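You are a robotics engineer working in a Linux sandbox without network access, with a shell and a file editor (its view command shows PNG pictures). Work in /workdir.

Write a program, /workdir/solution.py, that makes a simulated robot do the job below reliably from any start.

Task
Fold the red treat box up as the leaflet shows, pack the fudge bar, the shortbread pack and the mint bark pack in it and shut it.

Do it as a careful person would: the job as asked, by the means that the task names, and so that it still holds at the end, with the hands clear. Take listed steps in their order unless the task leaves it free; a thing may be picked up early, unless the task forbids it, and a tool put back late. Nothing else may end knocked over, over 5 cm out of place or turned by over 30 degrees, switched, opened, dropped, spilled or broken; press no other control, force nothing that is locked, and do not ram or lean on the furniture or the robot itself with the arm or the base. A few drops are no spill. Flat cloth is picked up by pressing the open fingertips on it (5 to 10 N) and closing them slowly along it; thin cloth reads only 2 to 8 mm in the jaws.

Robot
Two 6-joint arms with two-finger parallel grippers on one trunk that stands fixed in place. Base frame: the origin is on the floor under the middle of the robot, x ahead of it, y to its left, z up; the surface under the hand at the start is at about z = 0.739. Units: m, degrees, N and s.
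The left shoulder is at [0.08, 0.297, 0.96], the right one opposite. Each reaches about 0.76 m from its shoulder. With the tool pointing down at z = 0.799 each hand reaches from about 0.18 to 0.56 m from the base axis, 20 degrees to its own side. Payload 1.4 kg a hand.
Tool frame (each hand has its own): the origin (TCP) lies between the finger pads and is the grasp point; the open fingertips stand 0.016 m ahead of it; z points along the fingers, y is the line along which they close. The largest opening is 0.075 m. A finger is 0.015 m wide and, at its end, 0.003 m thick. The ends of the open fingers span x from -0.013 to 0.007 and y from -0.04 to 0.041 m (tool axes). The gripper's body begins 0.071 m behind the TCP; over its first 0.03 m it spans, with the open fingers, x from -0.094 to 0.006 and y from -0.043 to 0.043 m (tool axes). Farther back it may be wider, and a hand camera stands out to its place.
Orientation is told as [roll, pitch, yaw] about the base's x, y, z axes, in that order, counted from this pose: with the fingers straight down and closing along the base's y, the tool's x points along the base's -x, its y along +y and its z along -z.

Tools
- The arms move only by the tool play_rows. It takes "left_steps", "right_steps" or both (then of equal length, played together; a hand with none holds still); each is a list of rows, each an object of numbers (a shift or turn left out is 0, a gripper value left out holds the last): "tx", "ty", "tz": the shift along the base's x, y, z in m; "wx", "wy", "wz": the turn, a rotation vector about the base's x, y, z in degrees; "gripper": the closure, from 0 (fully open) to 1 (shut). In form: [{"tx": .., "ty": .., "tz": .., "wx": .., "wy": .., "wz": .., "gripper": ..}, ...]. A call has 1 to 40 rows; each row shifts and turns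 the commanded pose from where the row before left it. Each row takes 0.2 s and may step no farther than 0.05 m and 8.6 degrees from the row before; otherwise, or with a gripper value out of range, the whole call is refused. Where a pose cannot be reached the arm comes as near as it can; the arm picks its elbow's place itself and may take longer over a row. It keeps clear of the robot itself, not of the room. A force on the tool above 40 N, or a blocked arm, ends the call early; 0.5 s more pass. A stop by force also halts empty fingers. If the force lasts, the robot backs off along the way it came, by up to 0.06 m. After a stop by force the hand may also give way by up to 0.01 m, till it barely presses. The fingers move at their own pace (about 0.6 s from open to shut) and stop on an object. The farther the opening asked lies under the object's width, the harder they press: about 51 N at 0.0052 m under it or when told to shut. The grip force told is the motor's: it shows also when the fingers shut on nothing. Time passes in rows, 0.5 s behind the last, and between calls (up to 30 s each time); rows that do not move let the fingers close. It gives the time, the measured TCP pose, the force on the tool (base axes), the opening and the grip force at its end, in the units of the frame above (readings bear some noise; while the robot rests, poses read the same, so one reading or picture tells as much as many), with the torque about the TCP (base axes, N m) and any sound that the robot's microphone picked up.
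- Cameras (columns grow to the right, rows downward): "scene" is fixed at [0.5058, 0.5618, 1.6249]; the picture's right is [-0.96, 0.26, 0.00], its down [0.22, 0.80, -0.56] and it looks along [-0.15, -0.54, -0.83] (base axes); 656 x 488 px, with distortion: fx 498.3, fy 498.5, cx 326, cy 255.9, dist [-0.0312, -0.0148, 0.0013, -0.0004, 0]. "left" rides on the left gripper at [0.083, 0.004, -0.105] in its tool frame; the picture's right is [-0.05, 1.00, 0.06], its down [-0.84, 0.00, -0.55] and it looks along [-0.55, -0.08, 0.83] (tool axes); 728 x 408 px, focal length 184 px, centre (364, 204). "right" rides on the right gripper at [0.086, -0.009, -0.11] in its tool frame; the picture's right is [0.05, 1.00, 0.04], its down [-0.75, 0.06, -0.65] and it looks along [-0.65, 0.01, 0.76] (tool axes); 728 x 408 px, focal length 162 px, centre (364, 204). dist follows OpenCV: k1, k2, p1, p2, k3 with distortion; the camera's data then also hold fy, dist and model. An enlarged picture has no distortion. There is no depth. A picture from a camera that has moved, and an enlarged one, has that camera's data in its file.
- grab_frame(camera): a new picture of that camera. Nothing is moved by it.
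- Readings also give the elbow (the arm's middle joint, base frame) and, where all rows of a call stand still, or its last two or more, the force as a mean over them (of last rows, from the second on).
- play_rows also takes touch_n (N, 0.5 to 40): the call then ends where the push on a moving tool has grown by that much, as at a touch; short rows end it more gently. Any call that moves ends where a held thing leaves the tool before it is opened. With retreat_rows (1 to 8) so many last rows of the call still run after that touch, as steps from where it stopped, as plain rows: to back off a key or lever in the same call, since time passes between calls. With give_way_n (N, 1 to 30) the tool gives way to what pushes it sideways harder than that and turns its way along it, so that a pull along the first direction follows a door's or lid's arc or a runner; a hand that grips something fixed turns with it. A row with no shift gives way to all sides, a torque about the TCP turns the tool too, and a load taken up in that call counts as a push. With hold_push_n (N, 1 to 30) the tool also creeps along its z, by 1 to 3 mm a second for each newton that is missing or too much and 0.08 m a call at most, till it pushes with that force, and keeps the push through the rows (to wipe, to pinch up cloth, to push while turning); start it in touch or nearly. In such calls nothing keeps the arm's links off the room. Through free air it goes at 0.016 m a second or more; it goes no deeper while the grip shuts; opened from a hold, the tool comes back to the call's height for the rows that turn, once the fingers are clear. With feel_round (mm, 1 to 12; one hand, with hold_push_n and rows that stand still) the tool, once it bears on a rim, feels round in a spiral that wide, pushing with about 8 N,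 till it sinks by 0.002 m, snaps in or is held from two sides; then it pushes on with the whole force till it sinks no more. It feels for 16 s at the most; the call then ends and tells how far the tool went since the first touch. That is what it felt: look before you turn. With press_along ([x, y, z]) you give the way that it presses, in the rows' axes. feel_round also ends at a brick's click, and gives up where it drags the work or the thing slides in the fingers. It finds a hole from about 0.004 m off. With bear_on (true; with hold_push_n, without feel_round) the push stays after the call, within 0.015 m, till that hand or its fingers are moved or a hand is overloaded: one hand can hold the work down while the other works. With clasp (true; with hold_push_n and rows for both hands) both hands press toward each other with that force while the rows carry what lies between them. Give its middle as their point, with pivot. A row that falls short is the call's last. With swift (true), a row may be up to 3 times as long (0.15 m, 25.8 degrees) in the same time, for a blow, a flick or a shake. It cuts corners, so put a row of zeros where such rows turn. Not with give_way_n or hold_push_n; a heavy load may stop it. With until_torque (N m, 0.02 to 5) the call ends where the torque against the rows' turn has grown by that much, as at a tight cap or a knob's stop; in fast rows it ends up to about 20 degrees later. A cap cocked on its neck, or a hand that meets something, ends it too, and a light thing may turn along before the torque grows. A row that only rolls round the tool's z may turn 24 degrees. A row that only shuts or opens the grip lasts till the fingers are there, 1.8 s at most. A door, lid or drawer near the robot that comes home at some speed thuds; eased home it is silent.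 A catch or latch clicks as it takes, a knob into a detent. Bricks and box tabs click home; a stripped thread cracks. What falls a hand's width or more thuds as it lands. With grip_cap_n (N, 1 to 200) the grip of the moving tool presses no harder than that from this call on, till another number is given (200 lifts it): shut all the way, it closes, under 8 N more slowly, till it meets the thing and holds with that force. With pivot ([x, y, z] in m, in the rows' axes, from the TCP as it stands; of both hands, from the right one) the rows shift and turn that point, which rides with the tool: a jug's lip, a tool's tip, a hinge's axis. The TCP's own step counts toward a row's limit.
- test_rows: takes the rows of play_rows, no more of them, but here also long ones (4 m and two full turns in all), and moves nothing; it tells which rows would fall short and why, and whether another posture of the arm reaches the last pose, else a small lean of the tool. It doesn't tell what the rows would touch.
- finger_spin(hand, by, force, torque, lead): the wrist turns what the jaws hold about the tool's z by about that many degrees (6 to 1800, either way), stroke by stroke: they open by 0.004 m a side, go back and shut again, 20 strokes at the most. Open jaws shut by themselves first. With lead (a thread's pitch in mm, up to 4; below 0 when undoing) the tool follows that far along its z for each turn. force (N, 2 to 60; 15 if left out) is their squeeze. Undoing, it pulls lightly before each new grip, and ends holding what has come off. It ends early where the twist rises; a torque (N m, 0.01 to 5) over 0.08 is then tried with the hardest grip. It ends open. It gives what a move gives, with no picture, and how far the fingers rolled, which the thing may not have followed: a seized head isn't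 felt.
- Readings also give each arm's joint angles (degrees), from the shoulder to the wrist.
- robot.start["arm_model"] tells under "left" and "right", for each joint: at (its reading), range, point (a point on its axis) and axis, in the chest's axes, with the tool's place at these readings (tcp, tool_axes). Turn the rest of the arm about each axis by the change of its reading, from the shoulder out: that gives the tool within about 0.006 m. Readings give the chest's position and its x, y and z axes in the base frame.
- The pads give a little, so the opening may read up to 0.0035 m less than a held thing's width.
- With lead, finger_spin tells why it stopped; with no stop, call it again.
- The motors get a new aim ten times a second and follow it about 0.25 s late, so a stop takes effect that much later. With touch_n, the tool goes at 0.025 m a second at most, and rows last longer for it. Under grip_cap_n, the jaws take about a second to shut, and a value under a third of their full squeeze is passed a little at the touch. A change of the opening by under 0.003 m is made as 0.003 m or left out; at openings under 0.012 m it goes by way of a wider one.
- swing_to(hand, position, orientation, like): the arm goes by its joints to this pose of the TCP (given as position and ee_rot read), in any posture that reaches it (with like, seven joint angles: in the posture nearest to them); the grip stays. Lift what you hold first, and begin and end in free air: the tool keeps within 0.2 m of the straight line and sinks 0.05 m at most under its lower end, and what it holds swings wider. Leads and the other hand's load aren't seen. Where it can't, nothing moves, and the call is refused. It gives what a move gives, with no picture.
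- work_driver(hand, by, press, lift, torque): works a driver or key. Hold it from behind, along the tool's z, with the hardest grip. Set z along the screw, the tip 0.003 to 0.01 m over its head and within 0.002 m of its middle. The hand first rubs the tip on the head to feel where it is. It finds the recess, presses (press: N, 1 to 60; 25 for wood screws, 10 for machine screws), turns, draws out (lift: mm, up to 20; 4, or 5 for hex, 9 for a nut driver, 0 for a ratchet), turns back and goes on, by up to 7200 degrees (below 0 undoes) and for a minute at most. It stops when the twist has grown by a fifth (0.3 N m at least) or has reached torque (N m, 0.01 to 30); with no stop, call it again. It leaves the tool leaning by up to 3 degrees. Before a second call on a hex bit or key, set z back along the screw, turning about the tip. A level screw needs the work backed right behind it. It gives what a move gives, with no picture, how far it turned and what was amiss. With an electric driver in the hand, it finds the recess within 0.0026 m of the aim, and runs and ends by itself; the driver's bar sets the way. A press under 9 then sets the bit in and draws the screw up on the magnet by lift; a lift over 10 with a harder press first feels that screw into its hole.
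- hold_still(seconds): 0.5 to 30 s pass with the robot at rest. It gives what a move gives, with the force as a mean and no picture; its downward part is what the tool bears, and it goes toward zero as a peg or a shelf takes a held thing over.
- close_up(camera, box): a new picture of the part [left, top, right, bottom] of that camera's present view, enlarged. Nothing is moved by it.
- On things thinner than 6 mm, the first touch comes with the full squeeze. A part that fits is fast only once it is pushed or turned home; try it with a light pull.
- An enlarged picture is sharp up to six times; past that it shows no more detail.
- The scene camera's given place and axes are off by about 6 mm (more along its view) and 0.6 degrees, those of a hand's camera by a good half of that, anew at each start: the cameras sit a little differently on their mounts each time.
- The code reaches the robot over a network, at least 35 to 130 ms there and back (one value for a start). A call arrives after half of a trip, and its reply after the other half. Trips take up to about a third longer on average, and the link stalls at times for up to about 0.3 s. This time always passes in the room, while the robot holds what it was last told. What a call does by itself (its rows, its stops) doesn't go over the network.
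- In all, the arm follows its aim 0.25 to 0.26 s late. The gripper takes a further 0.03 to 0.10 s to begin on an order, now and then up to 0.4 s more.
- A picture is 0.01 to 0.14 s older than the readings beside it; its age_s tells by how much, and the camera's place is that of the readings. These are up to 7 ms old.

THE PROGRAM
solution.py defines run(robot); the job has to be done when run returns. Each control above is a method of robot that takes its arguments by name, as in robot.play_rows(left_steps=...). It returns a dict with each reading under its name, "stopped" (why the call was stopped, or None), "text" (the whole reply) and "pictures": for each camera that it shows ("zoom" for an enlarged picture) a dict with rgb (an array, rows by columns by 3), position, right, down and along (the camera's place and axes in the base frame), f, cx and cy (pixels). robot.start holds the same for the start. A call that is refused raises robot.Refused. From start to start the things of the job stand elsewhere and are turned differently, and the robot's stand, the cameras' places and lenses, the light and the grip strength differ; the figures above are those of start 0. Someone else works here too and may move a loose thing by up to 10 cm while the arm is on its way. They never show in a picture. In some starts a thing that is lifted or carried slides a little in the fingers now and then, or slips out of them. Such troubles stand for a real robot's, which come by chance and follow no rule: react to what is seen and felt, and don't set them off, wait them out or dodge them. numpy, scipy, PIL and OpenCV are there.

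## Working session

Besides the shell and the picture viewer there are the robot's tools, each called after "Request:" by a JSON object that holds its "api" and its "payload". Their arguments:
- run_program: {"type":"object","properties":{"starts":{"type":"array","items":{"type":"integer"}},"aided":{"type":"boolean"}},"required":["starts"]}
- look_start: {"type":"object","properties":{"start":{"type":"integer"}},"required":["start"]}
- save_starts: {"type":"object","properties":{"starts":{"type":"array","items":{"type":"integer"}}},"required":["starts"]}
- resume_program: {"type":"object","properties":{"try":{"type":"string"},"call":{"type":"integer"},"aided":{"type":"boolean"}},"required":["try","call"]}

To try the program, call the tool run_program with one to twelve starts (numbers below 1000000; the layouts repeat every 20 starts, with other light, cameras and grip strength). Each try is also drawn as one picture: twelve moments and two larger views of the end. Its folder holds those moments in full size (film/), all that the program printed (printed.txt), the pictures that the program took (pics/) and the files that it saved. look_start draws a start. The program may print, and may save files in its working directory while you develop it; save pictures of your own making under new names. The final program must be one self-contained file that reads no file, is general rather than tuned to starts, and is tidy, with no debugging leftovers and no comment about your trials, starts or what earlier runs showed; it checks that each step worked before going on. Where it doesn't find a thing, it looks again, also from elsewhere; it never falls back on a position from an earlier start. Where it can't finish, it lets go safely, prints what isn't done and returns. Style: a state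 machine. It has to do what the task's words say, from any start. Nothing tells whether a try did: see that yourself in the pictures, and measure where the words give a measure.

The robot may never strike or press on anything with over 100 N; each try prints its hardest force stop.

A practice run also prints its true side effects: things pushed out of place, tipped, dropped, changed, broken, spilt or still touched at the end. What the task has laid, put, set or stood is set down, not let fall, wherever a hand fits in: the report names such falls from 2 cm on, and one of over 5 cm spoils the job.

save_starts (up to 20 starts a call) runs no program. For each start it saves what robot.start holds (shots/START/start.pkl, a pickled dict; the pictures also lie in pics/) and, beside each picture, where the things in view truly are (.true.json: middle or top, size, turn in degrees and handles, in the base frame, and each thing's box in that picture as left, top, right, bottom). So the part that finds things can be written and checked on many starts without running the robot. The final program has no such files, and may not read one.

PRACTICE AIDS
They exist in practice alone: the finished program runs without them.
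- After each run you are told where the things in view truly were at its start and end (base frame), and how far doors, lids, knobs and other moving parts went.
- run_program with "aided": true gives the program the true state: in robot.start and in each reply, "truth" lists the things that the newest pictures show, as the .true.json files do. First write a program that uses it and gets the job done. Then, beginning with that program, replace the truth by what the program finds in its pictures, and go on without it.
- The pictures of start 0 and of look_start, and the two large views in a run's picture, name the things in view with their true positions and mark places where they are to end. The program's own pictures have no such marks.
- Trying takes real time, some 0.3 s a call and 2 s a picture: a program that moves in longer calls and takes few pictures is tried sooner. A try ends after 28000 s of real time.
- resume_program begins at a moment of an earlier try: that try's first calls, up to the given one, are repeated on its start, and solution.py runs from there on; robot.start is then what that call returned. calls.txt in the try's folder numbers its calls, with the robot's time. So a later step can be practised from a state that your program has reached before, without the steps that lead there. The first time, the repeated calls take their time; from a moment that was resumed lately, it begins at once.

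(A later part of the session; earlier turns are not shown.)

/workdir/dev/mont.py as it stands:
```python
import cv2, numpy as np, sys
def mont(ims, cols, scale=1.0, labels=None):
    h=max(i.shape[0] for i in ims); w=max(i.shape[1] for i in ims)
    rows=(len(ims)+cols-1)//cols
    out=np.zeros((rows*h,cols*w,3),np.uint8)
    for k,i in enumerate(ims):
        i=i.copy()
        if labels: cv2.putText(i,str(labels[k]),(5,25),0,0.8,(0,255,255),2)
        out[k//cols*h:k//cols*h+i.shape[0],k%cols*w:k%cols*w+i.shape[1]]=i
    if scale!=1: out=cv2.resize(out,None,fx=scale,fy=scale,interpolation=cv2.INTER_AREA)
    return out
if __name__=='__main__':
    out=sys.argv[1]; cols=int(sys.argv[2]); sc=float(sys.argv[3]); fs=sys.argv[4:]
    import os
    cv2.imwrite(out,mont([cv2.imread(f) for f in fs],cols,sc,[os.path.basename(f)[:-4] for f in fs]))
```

View /workdir/dev/m0.png

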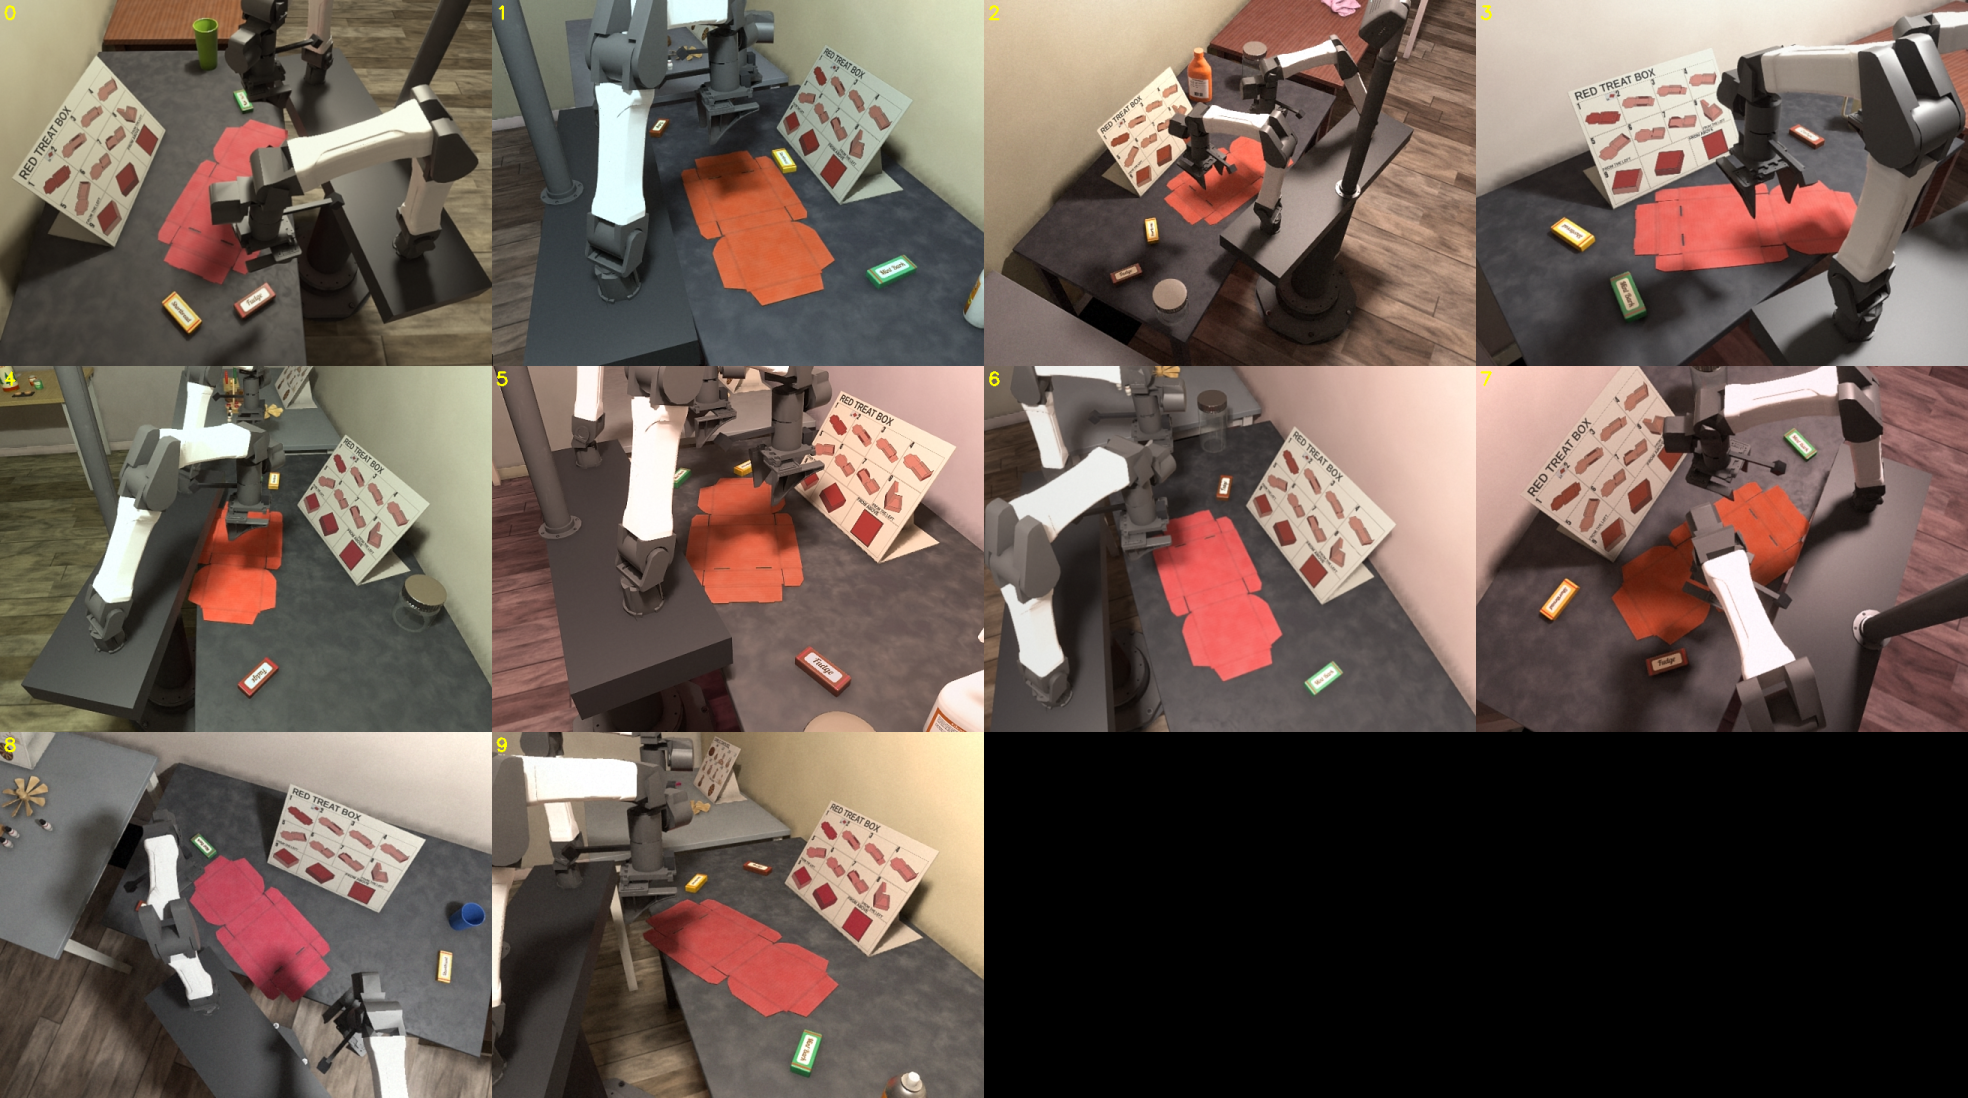

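View /workdir/dev/m1.png

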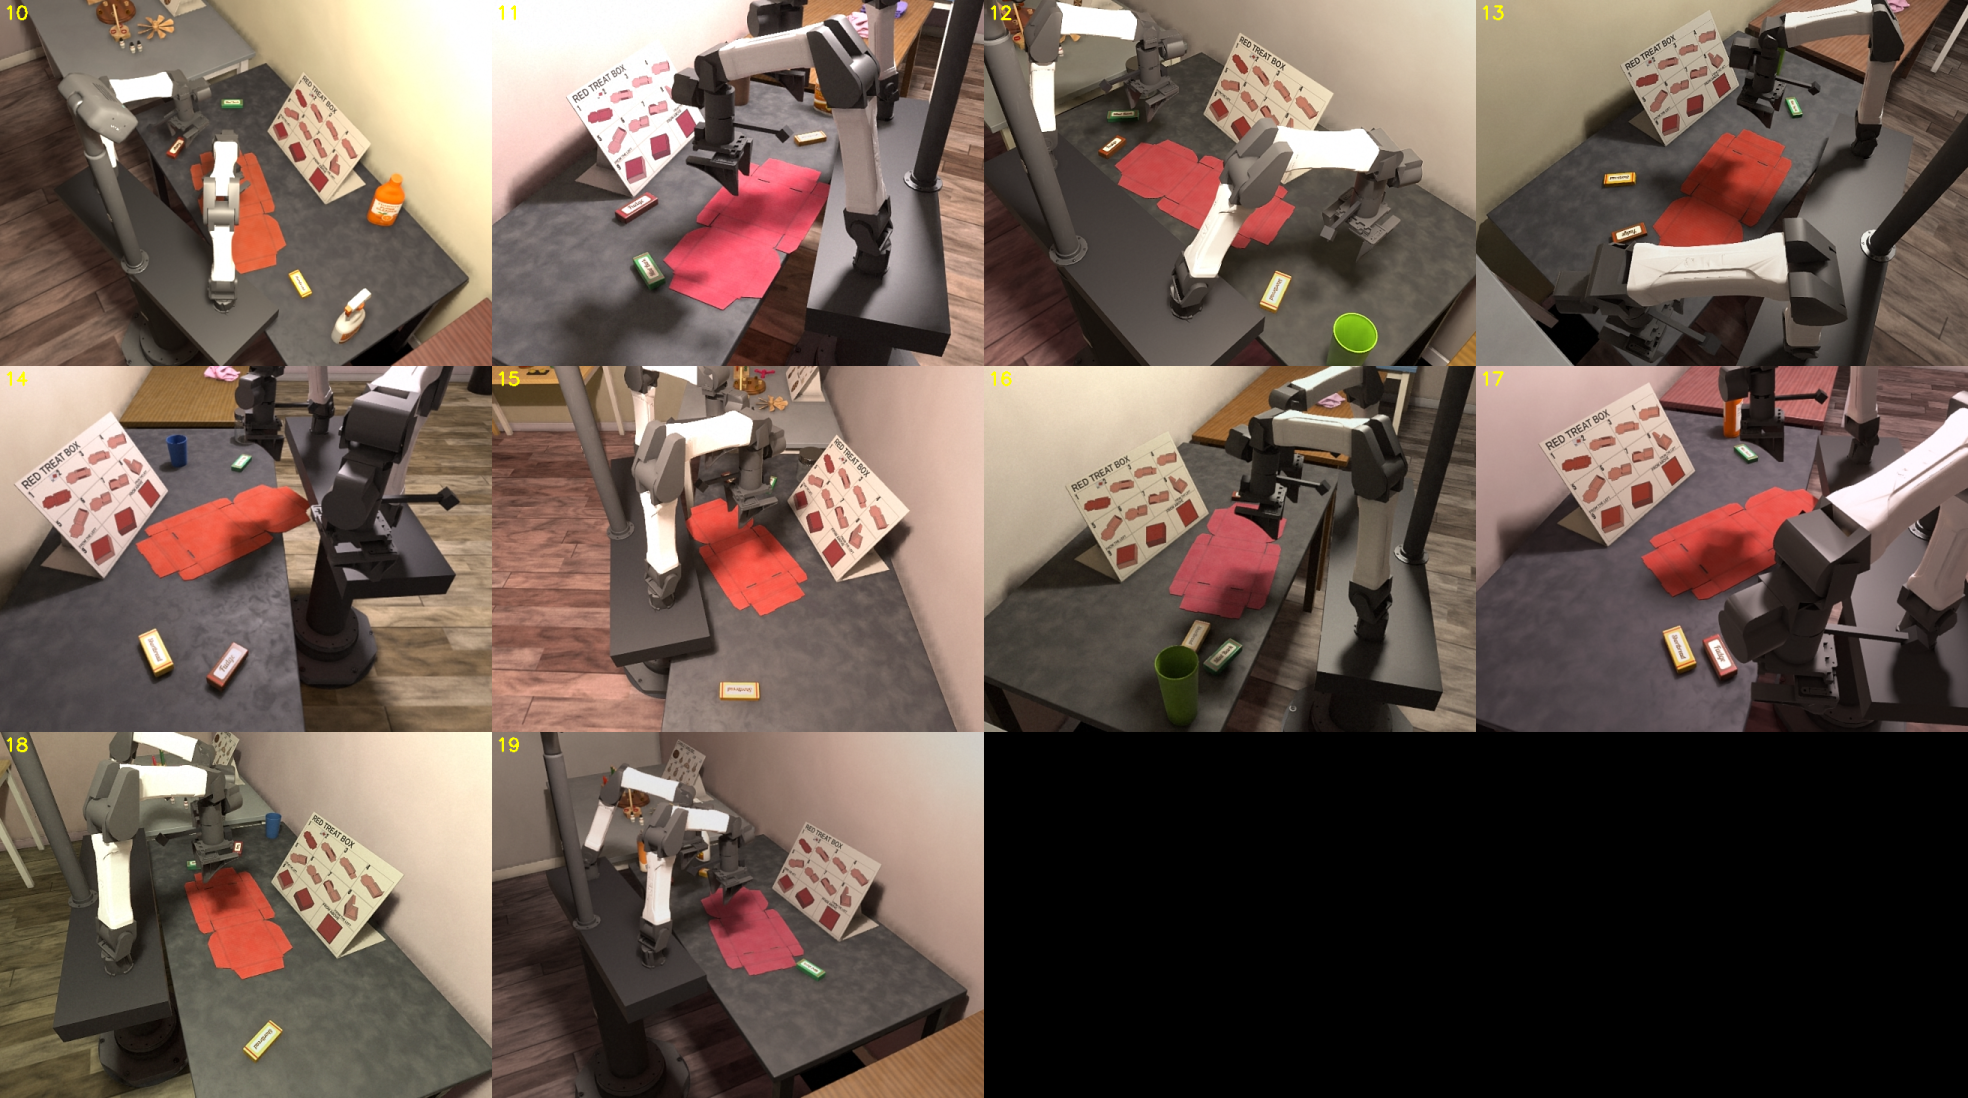

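```bash
cd /workdir; python3 -c "
import json,pickle,numpy as np
for k in range(20):
    T={}
    for c in ['scene','left','right']:
        for t in json.load(open(f'shots/{k}/pics/000_{c}.true.json'))['things']: T[t['name']]=t
    d=pickle.load(open(f'shots/{k}/start.pkl','rb'))
    b=T.get('red treat box')
    print(k,b['centre'],b['size'],b['yaw'],b['foot_top_z'],T.get('red treat box inside',{}).get('size'),'| cam',d['pictures']['scene']['position'],d['pictures']['scene']['f'],d['pictures']['left']['f'],d['pictures']['right']['f'])
    print('     ',[(n[:5],T[n]['centre'][:2],T[n]['yaw'],T[n]['size']) for n in T if not n.startswith('red treat')])
"
cat > solution.py <<'E'
import numpy as np
def run(robot):
    s=robot.start
    r=robot.close_up(camera='scene',box=[400,50,630,280])
    r=robot.close_up(camera='scene',box=[420,60,530,170])
    r=robot.close_up(camera='scene',box=[510,90,620,200])
    print(r['text'])
    print({k:v for k,v in r['pictures']['zoom'].items() if k!='rgb'}, r['pictures']['zoom']['rgb'].shape)
    r=robot.play_rows(right_steps=[{'tx':-0.02,'ty':-0.03,'tz':0.01}]*8)
    print(r['text']); print(r.keys(), r['pictures'].keys())
    r=robot.close_up(camera='scene',box=[380,50,630,280])
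    r=robot.close_up(camera='scene',box=[390,110,500,220])
    r=robot.close_up(camera='scene',box=[470,150,580,260])
    r=robot.close_up(camera='scene',box=[240,120,440,330])
    print([m for m in dir(robot) if not m.startswith('_')])
E
```

```text
0 [0.432, 0.033, 0.74] [0.173, 0.183, 0.003] 143.0 [0.739, 0.742] [0.146, 0.146] | cam [0.5058 0.5618 1.6249] 498.3 183.7 162.2
      [('fudge', [0.417, 0.298], -160.0, [0.098, 0.039, 0.02]), ('short', [0.589, 0.283], 120.0, [0.1, 0.04, 0.02]), ('mint ', [0.274, -0.37], -85.0, [0.1, 0.04, 0.02])]
1 [0.365, 0.037, 0.74] [0.173, 0.183, 0.003] -179.0 [0.739, 0.742] [0.146, 0.146] | cam [ 0.13   -0.7924  1.4011] 551.5 193.8 182.9
      [('fudge', [0.206, 0.441], -117.0, [0.095, 0.038, 0.02]), ('short', [0.525, 0.138], -92.0, [0.102, 0.041, 0.019]), ('mint ', [0.586, -0.322], 9.0, [0.102, 0.041, 0.019])]
2 [0.376, 0.206, 0.74] [0.173, 0.183, 0.003] 174.0 [0.739, 0.742] [0.146, 0.146] | cam [-0.4472  1.106   2.1957] 668.6 179.3 164.1
      [('fudge', [0.338, 0.698], -114.0, [0.099, 0.04, 0.02]), ('short', [0.401, 0.523], -37.0, [0.096, 0.038, 0.019]), ('mint ', [0.435, -0.249], 144.0, [0.096, 0.038, 0.019])]
3 [0.46, 0.337, 0.745] [0.173, 0.183, 0.003] 158.0 [0.743, 0.746] [0.146, 0.146] | cam [-0.1538  0.6729  1.4607] 555.3 170.8 166.7
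      [('fudge', [0.641, -0.07], -170.0, [0.108, 0.043, 0.021]), ('short', [0.577, 0.656], 27.0, [0.106, 0.042, 0.019]), ('mint ', [0.356, 0.597], 179.0, [0.106, 0.042, 0.019])]
4 [0.259, 0.23, 0.734] [0.173, 0.183, 0.003] -177.0 [0.732, 0.735] [0.146, 0.146] | cam [ 0.4119 -0.6495  1.5135] 468.3 183.6 192.3
      [('fudge', [0.383, -0.27], -125.0, [0.101, 0.04, 0.02]), ('short', [0.332, 0.585], 92.0, [0.1, 0.04, 0.019]), ('mint ', [0.232, 0.583], -10.0, [0.1, 0.04, 0.019])]
5 [0.342, -0.081, 0.738] [0.173, 0.183, 0.003] -24.0 [0.736, 0.739] [0.146, 0.146] | cam [-5.000e-04 -8.384e-01  1.357e+00] 568.7 169.0 167.2
      [('fudge', [0.31, -0.481], -73.0, [0.097, 0.039, 0.022]), ('short', [0.531, 0.285], -159.0, [0.094, 0.038, 0.021]), ('mint ', [0.309, 0.314], 44.0, [0.094, 0.038, 0.021])]
6 [0.436, 0.048, 0.738] [0.173, 0.183, 0.003] -172.0 [0.736, 0.739] [0.146, 0.146] | cam [ 0.3709 -0.5744  1.6634] 497.8 168.7 183.2
      [('fudge', [0.561, 0.334], 70.0, [0.105, 0.042, 0.02]), ('short', [0.259, 0.422], 155.0, [0.096, 0.038, 0.021]), ('mint ', [0.66, -0.362], 22.0, [0.096, 0.038, 0.021])]
7 [0.323, -0.112, 0.736] [0.173, 0.183, 0.003] -33.0 [0.735, 0.738] [0.146, 0.146] | cam [0.198  0.2187 1.7788] 539.4 163.9 190.3
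      [('fudge', [0.367, 0.24], -141.0, [0.1, 0.04, 0.021]), ('short', [0.691, 0.205], 79.0, [0.104, 0.041, 0.02]), ('mint ', [0.268, -0.46], 151.0, [0.104, 0.041, 0.02])]
8 [0.336, 0.338, 0.749] [0.173, 0.183, 0.003] 1.0 [0.748, 0.751] [0.146, 0.146] | cam [0.1476 0.1615 1.926 ] 484.2 169.9 159.8
      [('fudge', [0.088, 0.683], -60.0, [0.096, 0.039, 0.021]), ('short', [0.704, -0.086], 37.0, [0.099, 0.04, 0.021]), ('mint ', [0.372, 0.757], 93.0, [0.099, 0.04, 0.021])]
9 [0.438, 0.17, 0.735] [0.173, 0.183, 0.003] -140.0 [0.734, 0.737] [0.146, 0.146] | cam [ 0.3985 -0.6778  1.3661] 516.0 167.2 157.2
      [('fudge', [0.628, 0.537], -41.0, [0.099, 0.039, 0.019]), ('short', [0.409, 0.458], -118.0, [0.093, 0.037, 0.02]), ('mint ', [0.588, -0.237], -121.0, [0.093, 0.037, 0.02])]
10 [0.429, 0.049, 0.747] [0.173, 0.183, 0.003] 150.0 [0.745, 0.748] [0.146, 0.146] | cam [-0.3314 -0.7705  2.288 ] 662.0 175.6 189.4
      [('fudge', [0.408, 0.343], -162.0, [0.101, 0.041, 0.021]), ('short', [0.311, -0.4], -109.0, [0.094, 0.038, 0.019]), ('mint ', [0.743, 0.368], -44.0, [0.094, 0.038, 0.019])]
11 [0.322, 0.017, 0.734] [0.173, 0.183, 0.003] -12.0 [0.733, 0.736] [0.146, 0.146] | cam [0.1254 1.0088 1.542 ] 662.0 163.4 183.2
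      [('fudge', [0.635, 0.124], -117.0, [0.107, 0.043, 0.021]), ('short', [0.256, -0.316], 33.0, [0.094, 0.038, 0.019]), ('mint ', [0.521, 0.318], -44.0, [0.094, 0.038, 0.019])]
12 [0.407, -0.047, 0.744] [0.173, 0.183, 0.003] 14.0 [0.743, 0.746] [0.146, 0.146] | cam [-0.2726 -0.7605  1.7829] 655.5 162.7 194.2
      [('fudge', [0.301, 0.35], 14.0, [0.094, 0.038, 0.021]), ('short', [0.28, -0.368], -159.0, [0.105, 0.042, 0.019]), ('mint ', [0.422, 0.462], -40.0, [0.105, 0.042, 0.019]), ('green', [0.24, -0.594], -90.0, [0.084, 0.082, 0.165])]
13 [0.387, -0.123, 0.749] [0.173, 0.183, 0.003] -5.0 [0.747, 0.75] [0.146, 0.146] | cam [0.1616 0.5123 1.6442] 459.7 174.6 195.4
      [('fudge', [0.578, 0.21], 48.0, [0.097, 0.039, 0.019]), ('short', [0.716, 0.062], 31.0, [0.096, 0.039, 0.019]), ('mint ', [0.326, -0.503], 126.0, [0.096, 0.039, 0.019])]
14 [0.467, 0.115, 0.739] [0.173, 0.183, 0.003] 121.0 [0.738, 0.741] [0.146, 0.146] | cam [0.4218 0.9732 1.4492] 495.0 173.1 182.4
      [('fudge', [0.425, 0.552], -126.0, [0.1, 0.04, 0.02]), ('short', [0.577, 0.51], 117.0, [0.103, 0.041, 0.02]), ('mint ', [0.344, -0.282], 62.0, [0.103, 0.041, 0.02])]
15 [0.356, -0.129, 0.739] [0.173, 0.183, 0.003] 15.0 [0.738, 0.741] [0.146, 0.146] | cam [ 0.1173 -0.836   1.6032] 451.4 190.8 181.2
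      [('fudge', [0.393, 0.325], -75.0, [0.106, 0.042, 0.021]), ('short', [0.212, -0.542], 167.0, [0.098, 0.039, 0.021]), ('mint ', [0.544, 0.26], -123.0, [0.098, 0.039, 0.021])]
16 [0.444, 0.016, 0.741] [0.173, 0.183, 0.003] 178.0 [0.739, 0.742] [0.146, 0.146] | cam [0.1918 1.07   1.6236] 642.5 185.0 169.8
      [('fudge', [0.472, -0.37], -177.0, [0.096, 0.039, 0.019]), ('short', [0.457, 0.306], 84.0, [0.1, 0.04, 0.019]), ('mint ', [0.377, 0.348], -115.0, [0.1, 0.04, 0.019])]
17 [0.437, -0.047, 0.733] [0.173, 0.183, 0.003] 129.0 [0.732, 0.735] [0.146, 0.146] | cam [0.3801 0.7427 1.4768] 553.4 191.3 171.4
      [('fudge', [0.416, 0.295], 118.0, [0.095, 0.038, 0.02]), ('short', [0.501, 0.282], 117.0, [0.101, 0.04, 0.019]), ('mint ', [0.384, -0.506], 122.0, [0.101, 0.04, 0.019])]
18 [0.415, 0.021, 0.738] [0.173, 0.183, 0.003] -177.0 [0.737, 0.74] [0.146, 0.146] | cam [ 0.2037 -0.861   1.4722] 427.7 161.6 191.1
      [('fudge', [0.545, 0.34], -110.0, [0.097, 0.039, 0.022]), ('short', [0.361, -0.53], -149.0, [0.101, 0.04, 0.021]), ('mint ', [0.357, 0.264], -6.0, [0.101, 0.04, 0.021])]
19 [0.467, -0.215, 0.736] [0.173, 0.183, 0.003] -15.0 [0.735, 0.738] [0.146, 0.146] | cam [-0.3155 -1.3818  1.7607] 655.5 186.0 192.6
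      [('fudge', [0.341, 0.299], -21.0, [0.103, 0.041, 0.02]), ('short', [0.548, 0.251], -60.0, [0.094, 0.038, 0.021]), ('mint ', [0.514, -0.472], 100.0, [0.094, 0.038, 0.021])]
```

Request:
{"api": "run_program", "payload": {"starts": [5], "aided": true}}

```text
start 5: the program ran to its end; ended at 3 s after 8 calls; force stops 0; side effects: none; picture: runs/002_start5/film.png
truly, at the start (base frame, m): red treat box middle [0.342, -0.081, 0.738], turned -24.0 degrees; fudge bar middle [0.31, -0.481, 0.747], turned -73.0 degrees; red treat box inside top [0.343, -0.08, 0.739], turned -24.0 degrees; shortbread pack middle [0.531, 0.285, 0.747], turned -159.0 degrees; mint bark pack middle [0.309, 0.314, 0.747], turned 44.0 degrees; red treat box front wall middle [0.294, -0.187, 0.738], turned to -0.0 degrees (shut 90.0, open 0.0); red treat box left lid wing middle [0.344, 0.17, 0.738], turned to 0.0 degrees (shut 90.0, open 0.0); red treat box left back ear middle [0.288, 0.07, 0.738], turned to 0.0 degrees (shut 90.0, open 0.0); red treat box wall top middle [0.283, -0.213, 0.738], turned to -0.0 degrees (shut 90.0, open 0.0); red treat box right front ear middle [0.395, -0.234, 0.738], turned to -0.0 degrees (shut 90.0, open 0.0); red treat box inner wall middle [0.272, -0.238, 0.738], turned to 0.0 degrees (shut 90.0, open 0.0); red treat box right side middle [0.443, -0.127, 0.738], turned to 0.0 degrees (shut 90.0, open 0.0); red treat box lid middle [0.435, 0.126, 0.738], turned to 0.0 degrees (shut 90.0, open 0.0); red treat box back wall middle [0.39, 0.025, 0.738], turned to -0.0 degrees (shut 90.0, open 0.0); red treat box left front ear middle [0.193, -0.143, 0.738], turned to -0.0 degrees (shut 90.0, open 0.0); red treat box left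 side middle [0.241, -0.036, 0.738], turned to 0.0 degrees (shut 90.0, open 0.0)
truly, at the end (base frame, m): red treat box middle [0.342, -0.081, 0.738], turned -24.0 degrees; fudge bar middle [0.31, -0.481, 0.747], turned -73.0 degrees; red treat box inside top [0.343, -0.08, 0.739], turned -24.0 degrees; shortbread pack middle [0.531, 0.285, 0.747], turned -159.0 degrees; mint bark pack middle [0.309, 0.314, 0.747], turned 44.0 degrees; red treat box left lid wing middle [0.344, 0.17, 0.738], turned to 0.0 degrees (shut 90.0, open 0.0); red treat box left back ear middle [0.288, 0.07, 0.738], turned to 0.0 degrees (shut 90.0, open 0.0); red treat box lid middle [0.435, 0.126, 0.738], turned to 0.0 degrees (shut 90.0, open 0.0); red treat box back wall middle [0.39, 0.025, 0.738], turned to -0.0 degrees (shut 90.0, open 0.0); red treat box left side middle [0.241, -0.036, 0.738], turned to 0.0 degrees (shut 90.0, open 0.0); red treat box lid flap middle [0.478, 0.223, 0.738], turned to 0.0 degrees (shut 90.0, open 0.0); red treat box right lid wing middle [0.529, 0.088, 0.738], turned to 0.0 degrees (shut 90.0, open 0.0); flour canister middle [0.213, -0.654, 0.797], turned 11.0 degrees; red treat box right back ear middle [0.491, -0.021, 0.738], turned to 0.0 degrees (shut 90.0, open 0.0); red treat box inner wall middle [0.272, -0.238, 0.738], turned to 0.0 degrees (shut 90.0, open 0.0); red treat box right side middle [0.443, -0.127, 0.738], turned to 0.0 degrees (shut 90.0, open 0.0)
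truly, parts that move: red treat box front wall turns from 90 (shut) to 0 (open) degrees: -0 at the start, -0 to -0 on the way, -0 at the end; red treat box left lid wing turns from 90 (shut) to 0 (open) degrees: 0 at the start, 0 to 0 on the way, 0 at the end; red treat box left back ear turns from 90 (shut) to 0 (open) degrees: 0 at the start, 0 to 0 on the way, 0 at the end; red treat box wall top turns from 90 (shut) to 0 (open) degrees: -0 at the start, -0 to -0 on the way, -0 at the end; red treat box right front ear turns from 90 (shut) to 0 (open) degrees: -0 at the start, -0 to -0 on the way, -0 at the end; red treat box inner wall turns from 90 (shut) to 0 (open) degrees: 0 at the start, 0 to 0 on the way, 0 at the end; red treat box right side turns from 90 (shut) to 0 (open) degrees: 0 at the start, 0 to 0 on the way, 0 at the end; red treat box lid turns from 90 (shut) to 0 (open) degrees: 0 at the start, 0 to 0 on the way, 0 at the end
4.33 times; it has an f, cx and cy of its own
{'position': array([-5.000e-04, -8.384e-01,  1.357e+00]), 'right': array([ 0.9052, -0.4249,  0.    ]), 'down': array([-0.253 , -0.539 , -0.8034]), 'along': array([ 0.3414,  0.7273, -0.5954]), 'f': 2463.9, 'cx': -666.9, 'cy': 668.2, 'age_s': 0.086} (489, 656, 3)
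time: 2.4
left_position: [0.308, 0.1302, 0.9483]
left_ee_rot: [0.2, -0.5, -0.5]
left_contact_force: [0.1, -0.2, -0.7]
left_moment: [0.0, 0.01, -0.01]
left_opening: 0.075
left_gripper_force: 0.1
left_joint angles: [30.4, 14.4, 0.0, 95.4, 69.8, 90.4, 29.9]
left_elbow: [0.1341, 0.2571, 1.2161]
right_position: [0.1877, -0.4262, 1.0207]
right_ee_rot: [0.4, 0.8, -2.6]
right_contact_force: [-0.6, -0.3, -3.4]
right_moment: [-0.04, -0.07, -0.05]
right_opening: 0.075
right_gripper_force: 0.1
right_joint angles: [-36.7, -11.1, 0.0, 105.5, 86.5, 90.1, -34.1]
right_elbow: [0.035, -0.281, 1.2189]
right joints allow a turn about the tool's z of: [90.0, 0.0]
chest position: [0.0001, -0.0, 0.9601]
chest axes: [[1.0, 0.0, 0.0], [0.0, 1.0, 0.0], [0.0, 0.0, 1.0]]
dict_keys(['stopped', 'text', 'time', 'left_position', 'left_ee_rot', 'left_contact_force', 'left_moment', 'left_opening', 'left_gripper_force', 'left_joint angles', 'left_elbow', 'right_position', 'right_ee_rot', 'right_contact_force', 'right_moment', 'right_opening', 'right_gripper_force', 'right_joint angles', 'right_elbow', "right joints allow a turn about the tool's z of", 'chest position', 'chest axes', 'truth', 'pictures']) dict_keys([])
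['Refused', 'start']
```

```bash
cd /workdir; ls -R runs | head -60; cat runs/002_start5/calls.txt
```

```text
runs:
002_start5

runs/002_start5:
calls.txt
film
film.png
pics
printed.txt
solution.py

runs/002_start5/film:
00_0s.png
01_0s.png
02_0s.png
03_0s.png
04_0s.png
05_0s.png
06_3s.png
07_3s.png
08_3s.png
09_3s.png
10_3s.png
11_3s.png

runs/002_start5/pics:
000_left.json
000_left.png
000_right.json
000_right.png
000_scene.json
000_scene.png
001_zoom.json
001_zoom.png
002_zoom.json
002_zoom.png
003_zoom.json
003_zoom.png
005_zoom.json
005_zoom.png
006_zoom.json
006_zoom.png
007_zoom.json
007_zoom.png
008_zoom.json
008_zoom.png
1 0.1 s close_up
2 0.1 s close_up
3 0.2 s close_up
4 2.4 s play_rows
5 2.5 s close_up
6 2.6 s close_up
7 2.7 s close_up
8 2.8 s close_up
```

View /workdir/runs/002_start5/film.png

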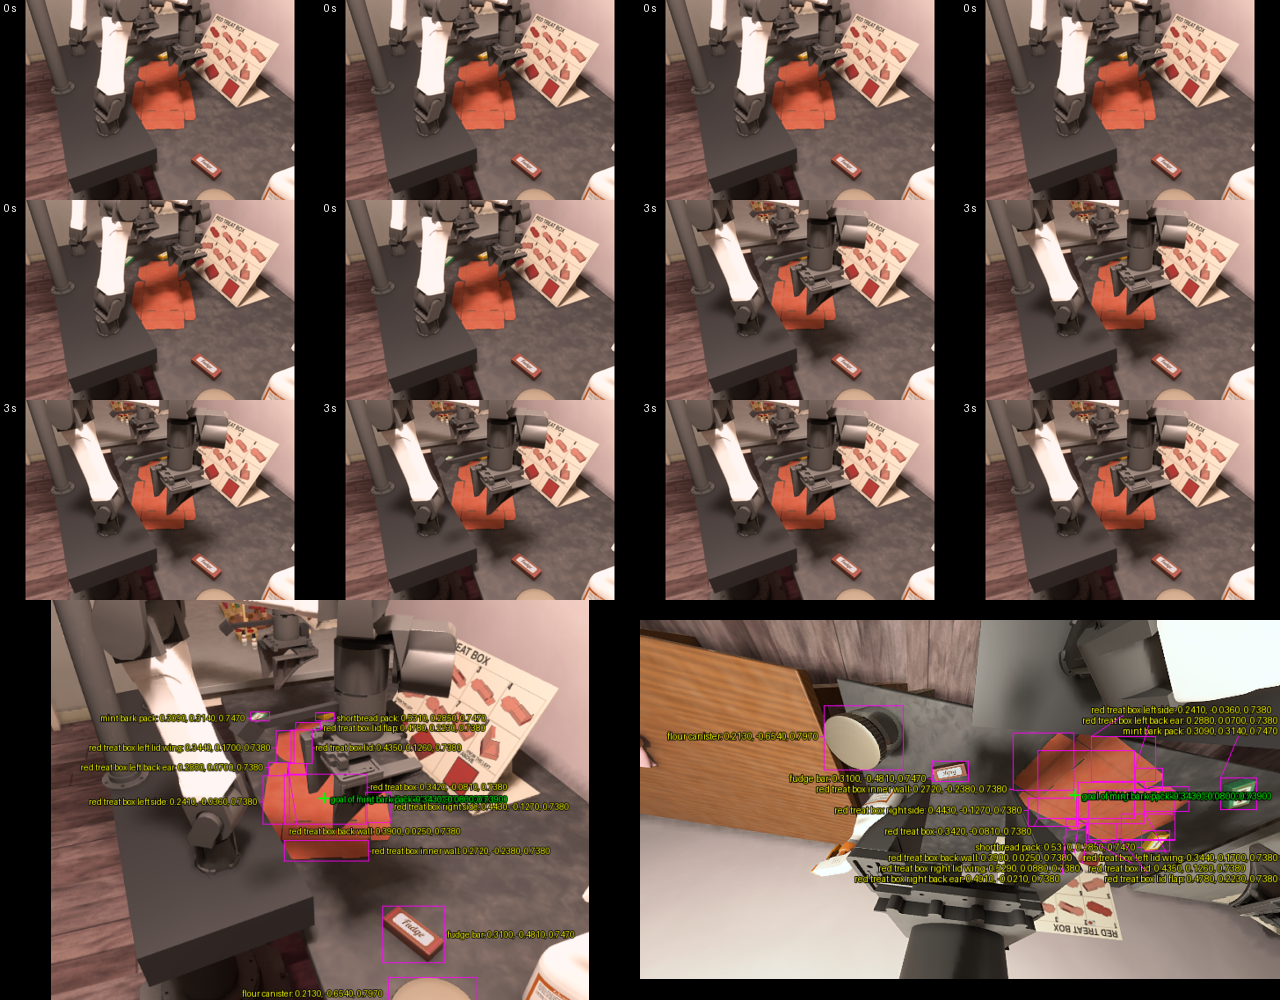

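```bash
cd /workdir; cat > solution.py <<'E'
import numpy as np
def run(robot):
    r=robot.play_rows(left_steps=[{'tx':-0.015,'ty':0.03,'tz':0.0}]*8)
    r=robot.grab_frame(camera='scene')
    r=robot.close_up(camera='scene',box=[110,50,370,290])
    for y in (90,170):
        for x in (125,190,250):
            robot.close_up(camera='scene',box=[x,y+(30 if x==125 else 15 if x==190 else -5),x+108,y+81+(30 if x==125 else 15 if x==190 else -5)])
    r=robot.close_up(camera='scene',box=[200,230,380,365])
    r=robot.close_up(camera='scene',box=[350,220,530,355])
E
```

```text
(no output)
```

Request:
{"api": "run_program", "payload": {"starts": [3], "aided": true}}

```text
start 3: the program ran to its end; ended at 3 s after 11 calls; force stops 0; side effects: none; picture: runs/003_start3/film.png
truly, at the start (base frame, m): red treat box middle [0.46, 0.337, 0.745], turned 158.0 degrees; fudge bar middle [0.641, -0.07, 0.754], turned -170.0 degrees; red treat box inside top [0.459, 0.335, 0.746], turned 158.0 degrees; shortbread pack middle [0.577, 0.656, 0.753], turned 27.0 degrees; mint bark pack middle [0.356, 0.597, 0.753], turned 179.0 degrees; red treat box lid flap middle [0.337, 0.026, 0.745], turned to 0.0 degrees (shut 90.0, open 0.0); red treat box right back ear middle [0.314, 0.27, 0.745], turned to 0.0 degrees (shut 90.0, open 0.0); red treat box right side middle [0.357, 0.378, 0.745], turned to 0.0 degrees (shut 90.0, open 0.0); red treat box right lid wing middle [0.281, 0.16, 0.745], turned to 0.0 degrees (shut 90.0, open 0.0); red treat box lid middle [0.376, 0.125, 0.745], turned to 0.0 degrees (shut 90.0, open 0.0); red treat box back wall middle [0.417, 0.229, 0.745], turned to -0.0 degrees (shut 90.0, open 0.0); red treat box right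 front ear middle [0.4, 0.487, 0.745], turned to -0.0 degrees (shut 90.0, open 0.0); red treat box left lid wing middle [0.469, 0.085, 0.745], turned to 0.0 degrees (shut 90.0, open 0.0); red treat box front wall middle [0.503, 0.445, 0.745], turned to -0.0 degrees (shut 90.0, open 0.0); red treat box wall top middle [0.513, 0.471, 0.745], turned to -0.0 degrees (shut 90.0, open 0.0); red treat box left back ear middle [0.52, 0.188, 0.745], turned to 0.0 degrees (shut 90.0, open 0.0)
truly, at the end (base frame, m): red treat box middle [0.46, 0.337, 0.745], turned 158.0 degrees; fudge bar middle [0.641, -0.07, 0.754], turned -170.0 degrees; red treat box inside top [0.459, 0.335, 0.746], turned 158.0 degrees; shortbread pack middle [0.577, 0.656, 0.753], turned 27.0 degrees; mint bark pack middle [0.356, 0.597, 0.753], turned 179.0 degrees; red treat box lid flap middle [0.337, 0.026, 0.745], turned to 0.0 degrees (shut 90.0, open 0.0); red treat box right lid wing middle [0.281, 0.16, 0.745], turned to 0.0 degrees (shut 90.0, open 0.0); red treat box lid middle [0.376, 0.125, 0.745], turned to 0.0 degrees (shut 90.0, open 0.0); red treat box left lid wing middle [0.469, 0.085, 0.745], turned to 0.0 degrees (shut 90.0, open 0.0); red treat box right front ear middle [0.4, 0.487, 0.745], turned to -0.0 degrees (shut 90.0, open 0.0); red treat box right back ear middle [0.314, 0.27, 0.745], turned to 0.0 degrees (shut 90.0, open 0.0); red treat box back wall middle [0.417, 0.229, 0.745], turned to -0.0 degrees (shut 90.0, open 0.0); red treat box right side middle [0.357, 0.378, 0.745], turned to 0.0 degrees (shut 90.0, open 0.0); red treat box left back ear middle [0.52, 0.188, 0.745], turned to 0.0 degrees (shut 90.0, open 0.0); red treat box front wall middle [0.503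, 0.445, 0.745], turned to -0.0 degrees (shut 90.0, open 0.0); red treat box wall top middle [0.513, 0.471, 0.745], turned to -0.0 degrees (shut 90.0, open 0.0)
truly, parts that move: red treat box lid flap turns from 90 (shut) to 0 (open) degrees: 0 at the start, 0 to 0 on the way, 0 at the end; red treat box right back ear turns from 90 (shut) to 0 (open) degrees: 0 at the start, 0 to 0 on the way, 0 at the end; red treat box right side turns from 90 (shut) to 0 (open) degrees: 0 at the start, 0 to 0 on the way, 0 at the end; red treat box right lid wing turns from 90 (shut) to 0 (open) degrees: 0 at the start, 0 to 0 on the way, 0 at the end; red treat box lid turns from 90 (shut) to 0 (open) degrees: 0 at the start, 0 to 0 on the way, 0 at the end; red treat box back wall turns from 90 (shut) to 0 (open) degrees: -0 at the start, -0 to -0 on the way, -0 at the end; red treat box right front ear turns from 90 (shut) to 0 (open) degrees: -0 at the start, -0 to -0 on the way, -0 at the end; red treat box left lid wing turns from 90 (shut) to 0 (open) degrees: 0 at the start, 0 to 0 on the way, 0 at the end
```

```bash
cd /workdir/runs/003_start3/pics; ls; python3 ../../../dev/mont.py /workdir/dev/a.png 3 1 004_zoom.png 005_zoom.png 006_zoom.png 007_zoom.png 008_zoom.png 009_zoom.png 003_zoom.png 010_zoom.png 011_zoom.png
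```

```text
000_left.json
000_left.png
000_right.json
000_right.png
000_scene.json
000_scene.png
002_scene.json
002_scene.png
003_zoom.json
003_zoom.png
004_zoom.json
004_zoom.png
005_zoom.json
005_zoom.png
006_zoom.json
006_zoom.png
007_zoom.json
007_zoom.png
008_zoom.json
008_zoom.png
009_zoom.json
009_zoom.png
010_zoom.json
010_zoom.png
011_zoom.json
011_zoom.png
```

View /workdir/dev/a.png

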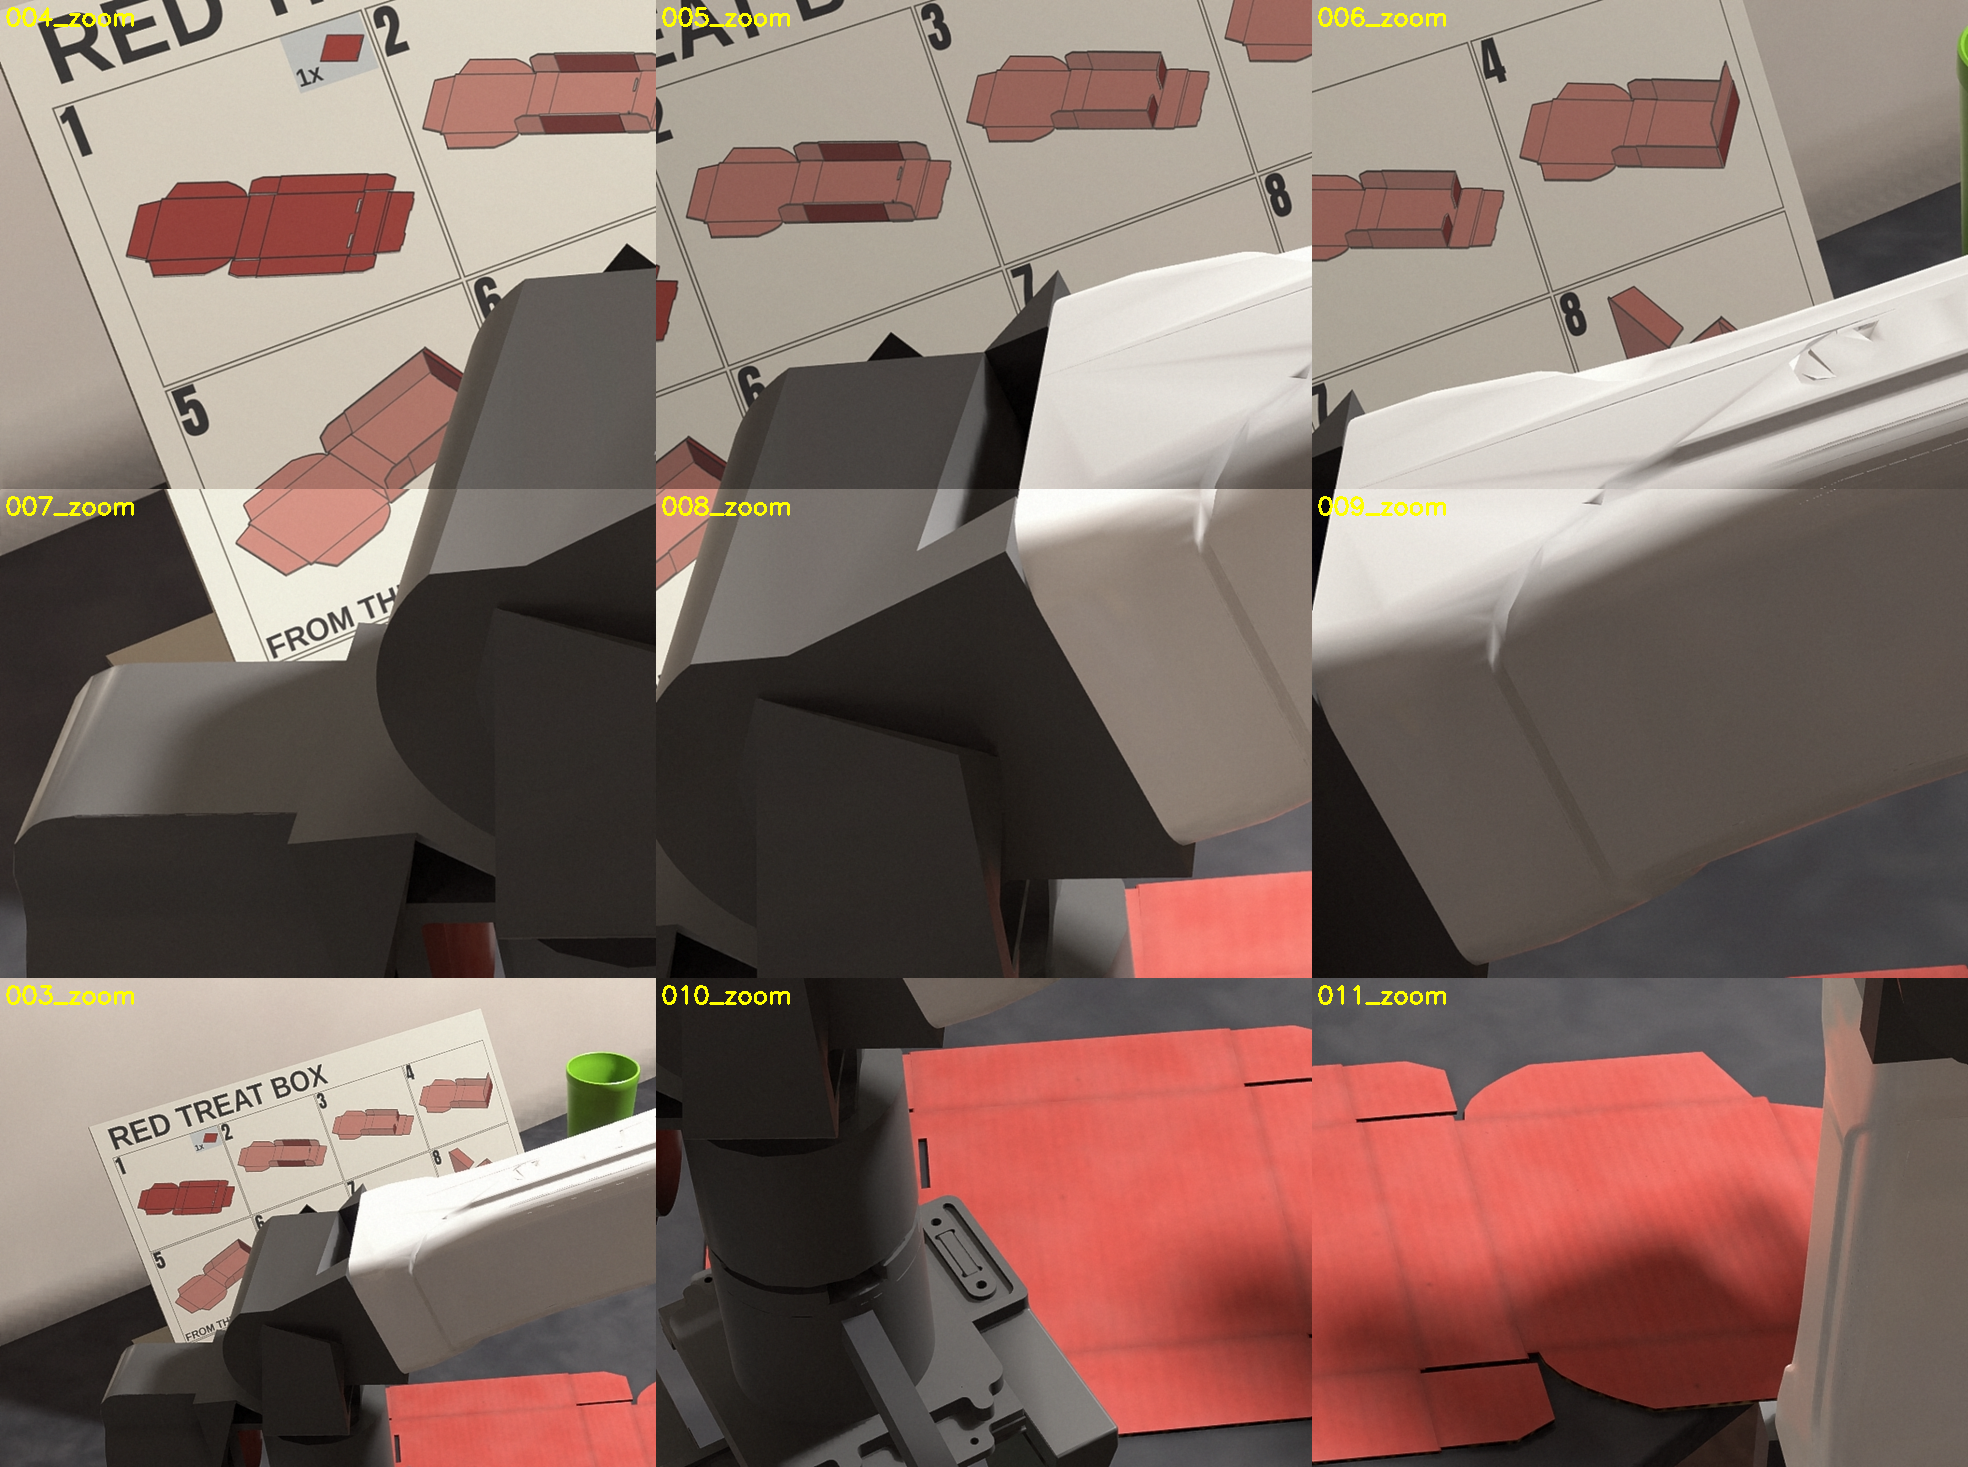

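```bash
cd /workdir; cat > solution.py <<'E'
import numpy as np
def run(robot):
    for (x,y) in [(360,90),(450,120),(350,130),(440,160),(440,180)]:
        robot.close_up(camera='scene',box=[x,y,x+108,y+81])
    robot.play_rows(left_steps=[{'tx':-0.02,'ty':0.02,'tz':0.005,'wz':5}]*8)
    robot.grab_frame(camera='scene')
    robot.close_up(camera='scene',box=[210,160,490,370])
    robot.close_up(camera='scene',box=[240,160,390,272])
    robot.close_up(camera='scene',box=[280,200,430,312])
    robot.close_up(camera='scene',box=[310,255,460,367])
E
```

```text
(no output)
```

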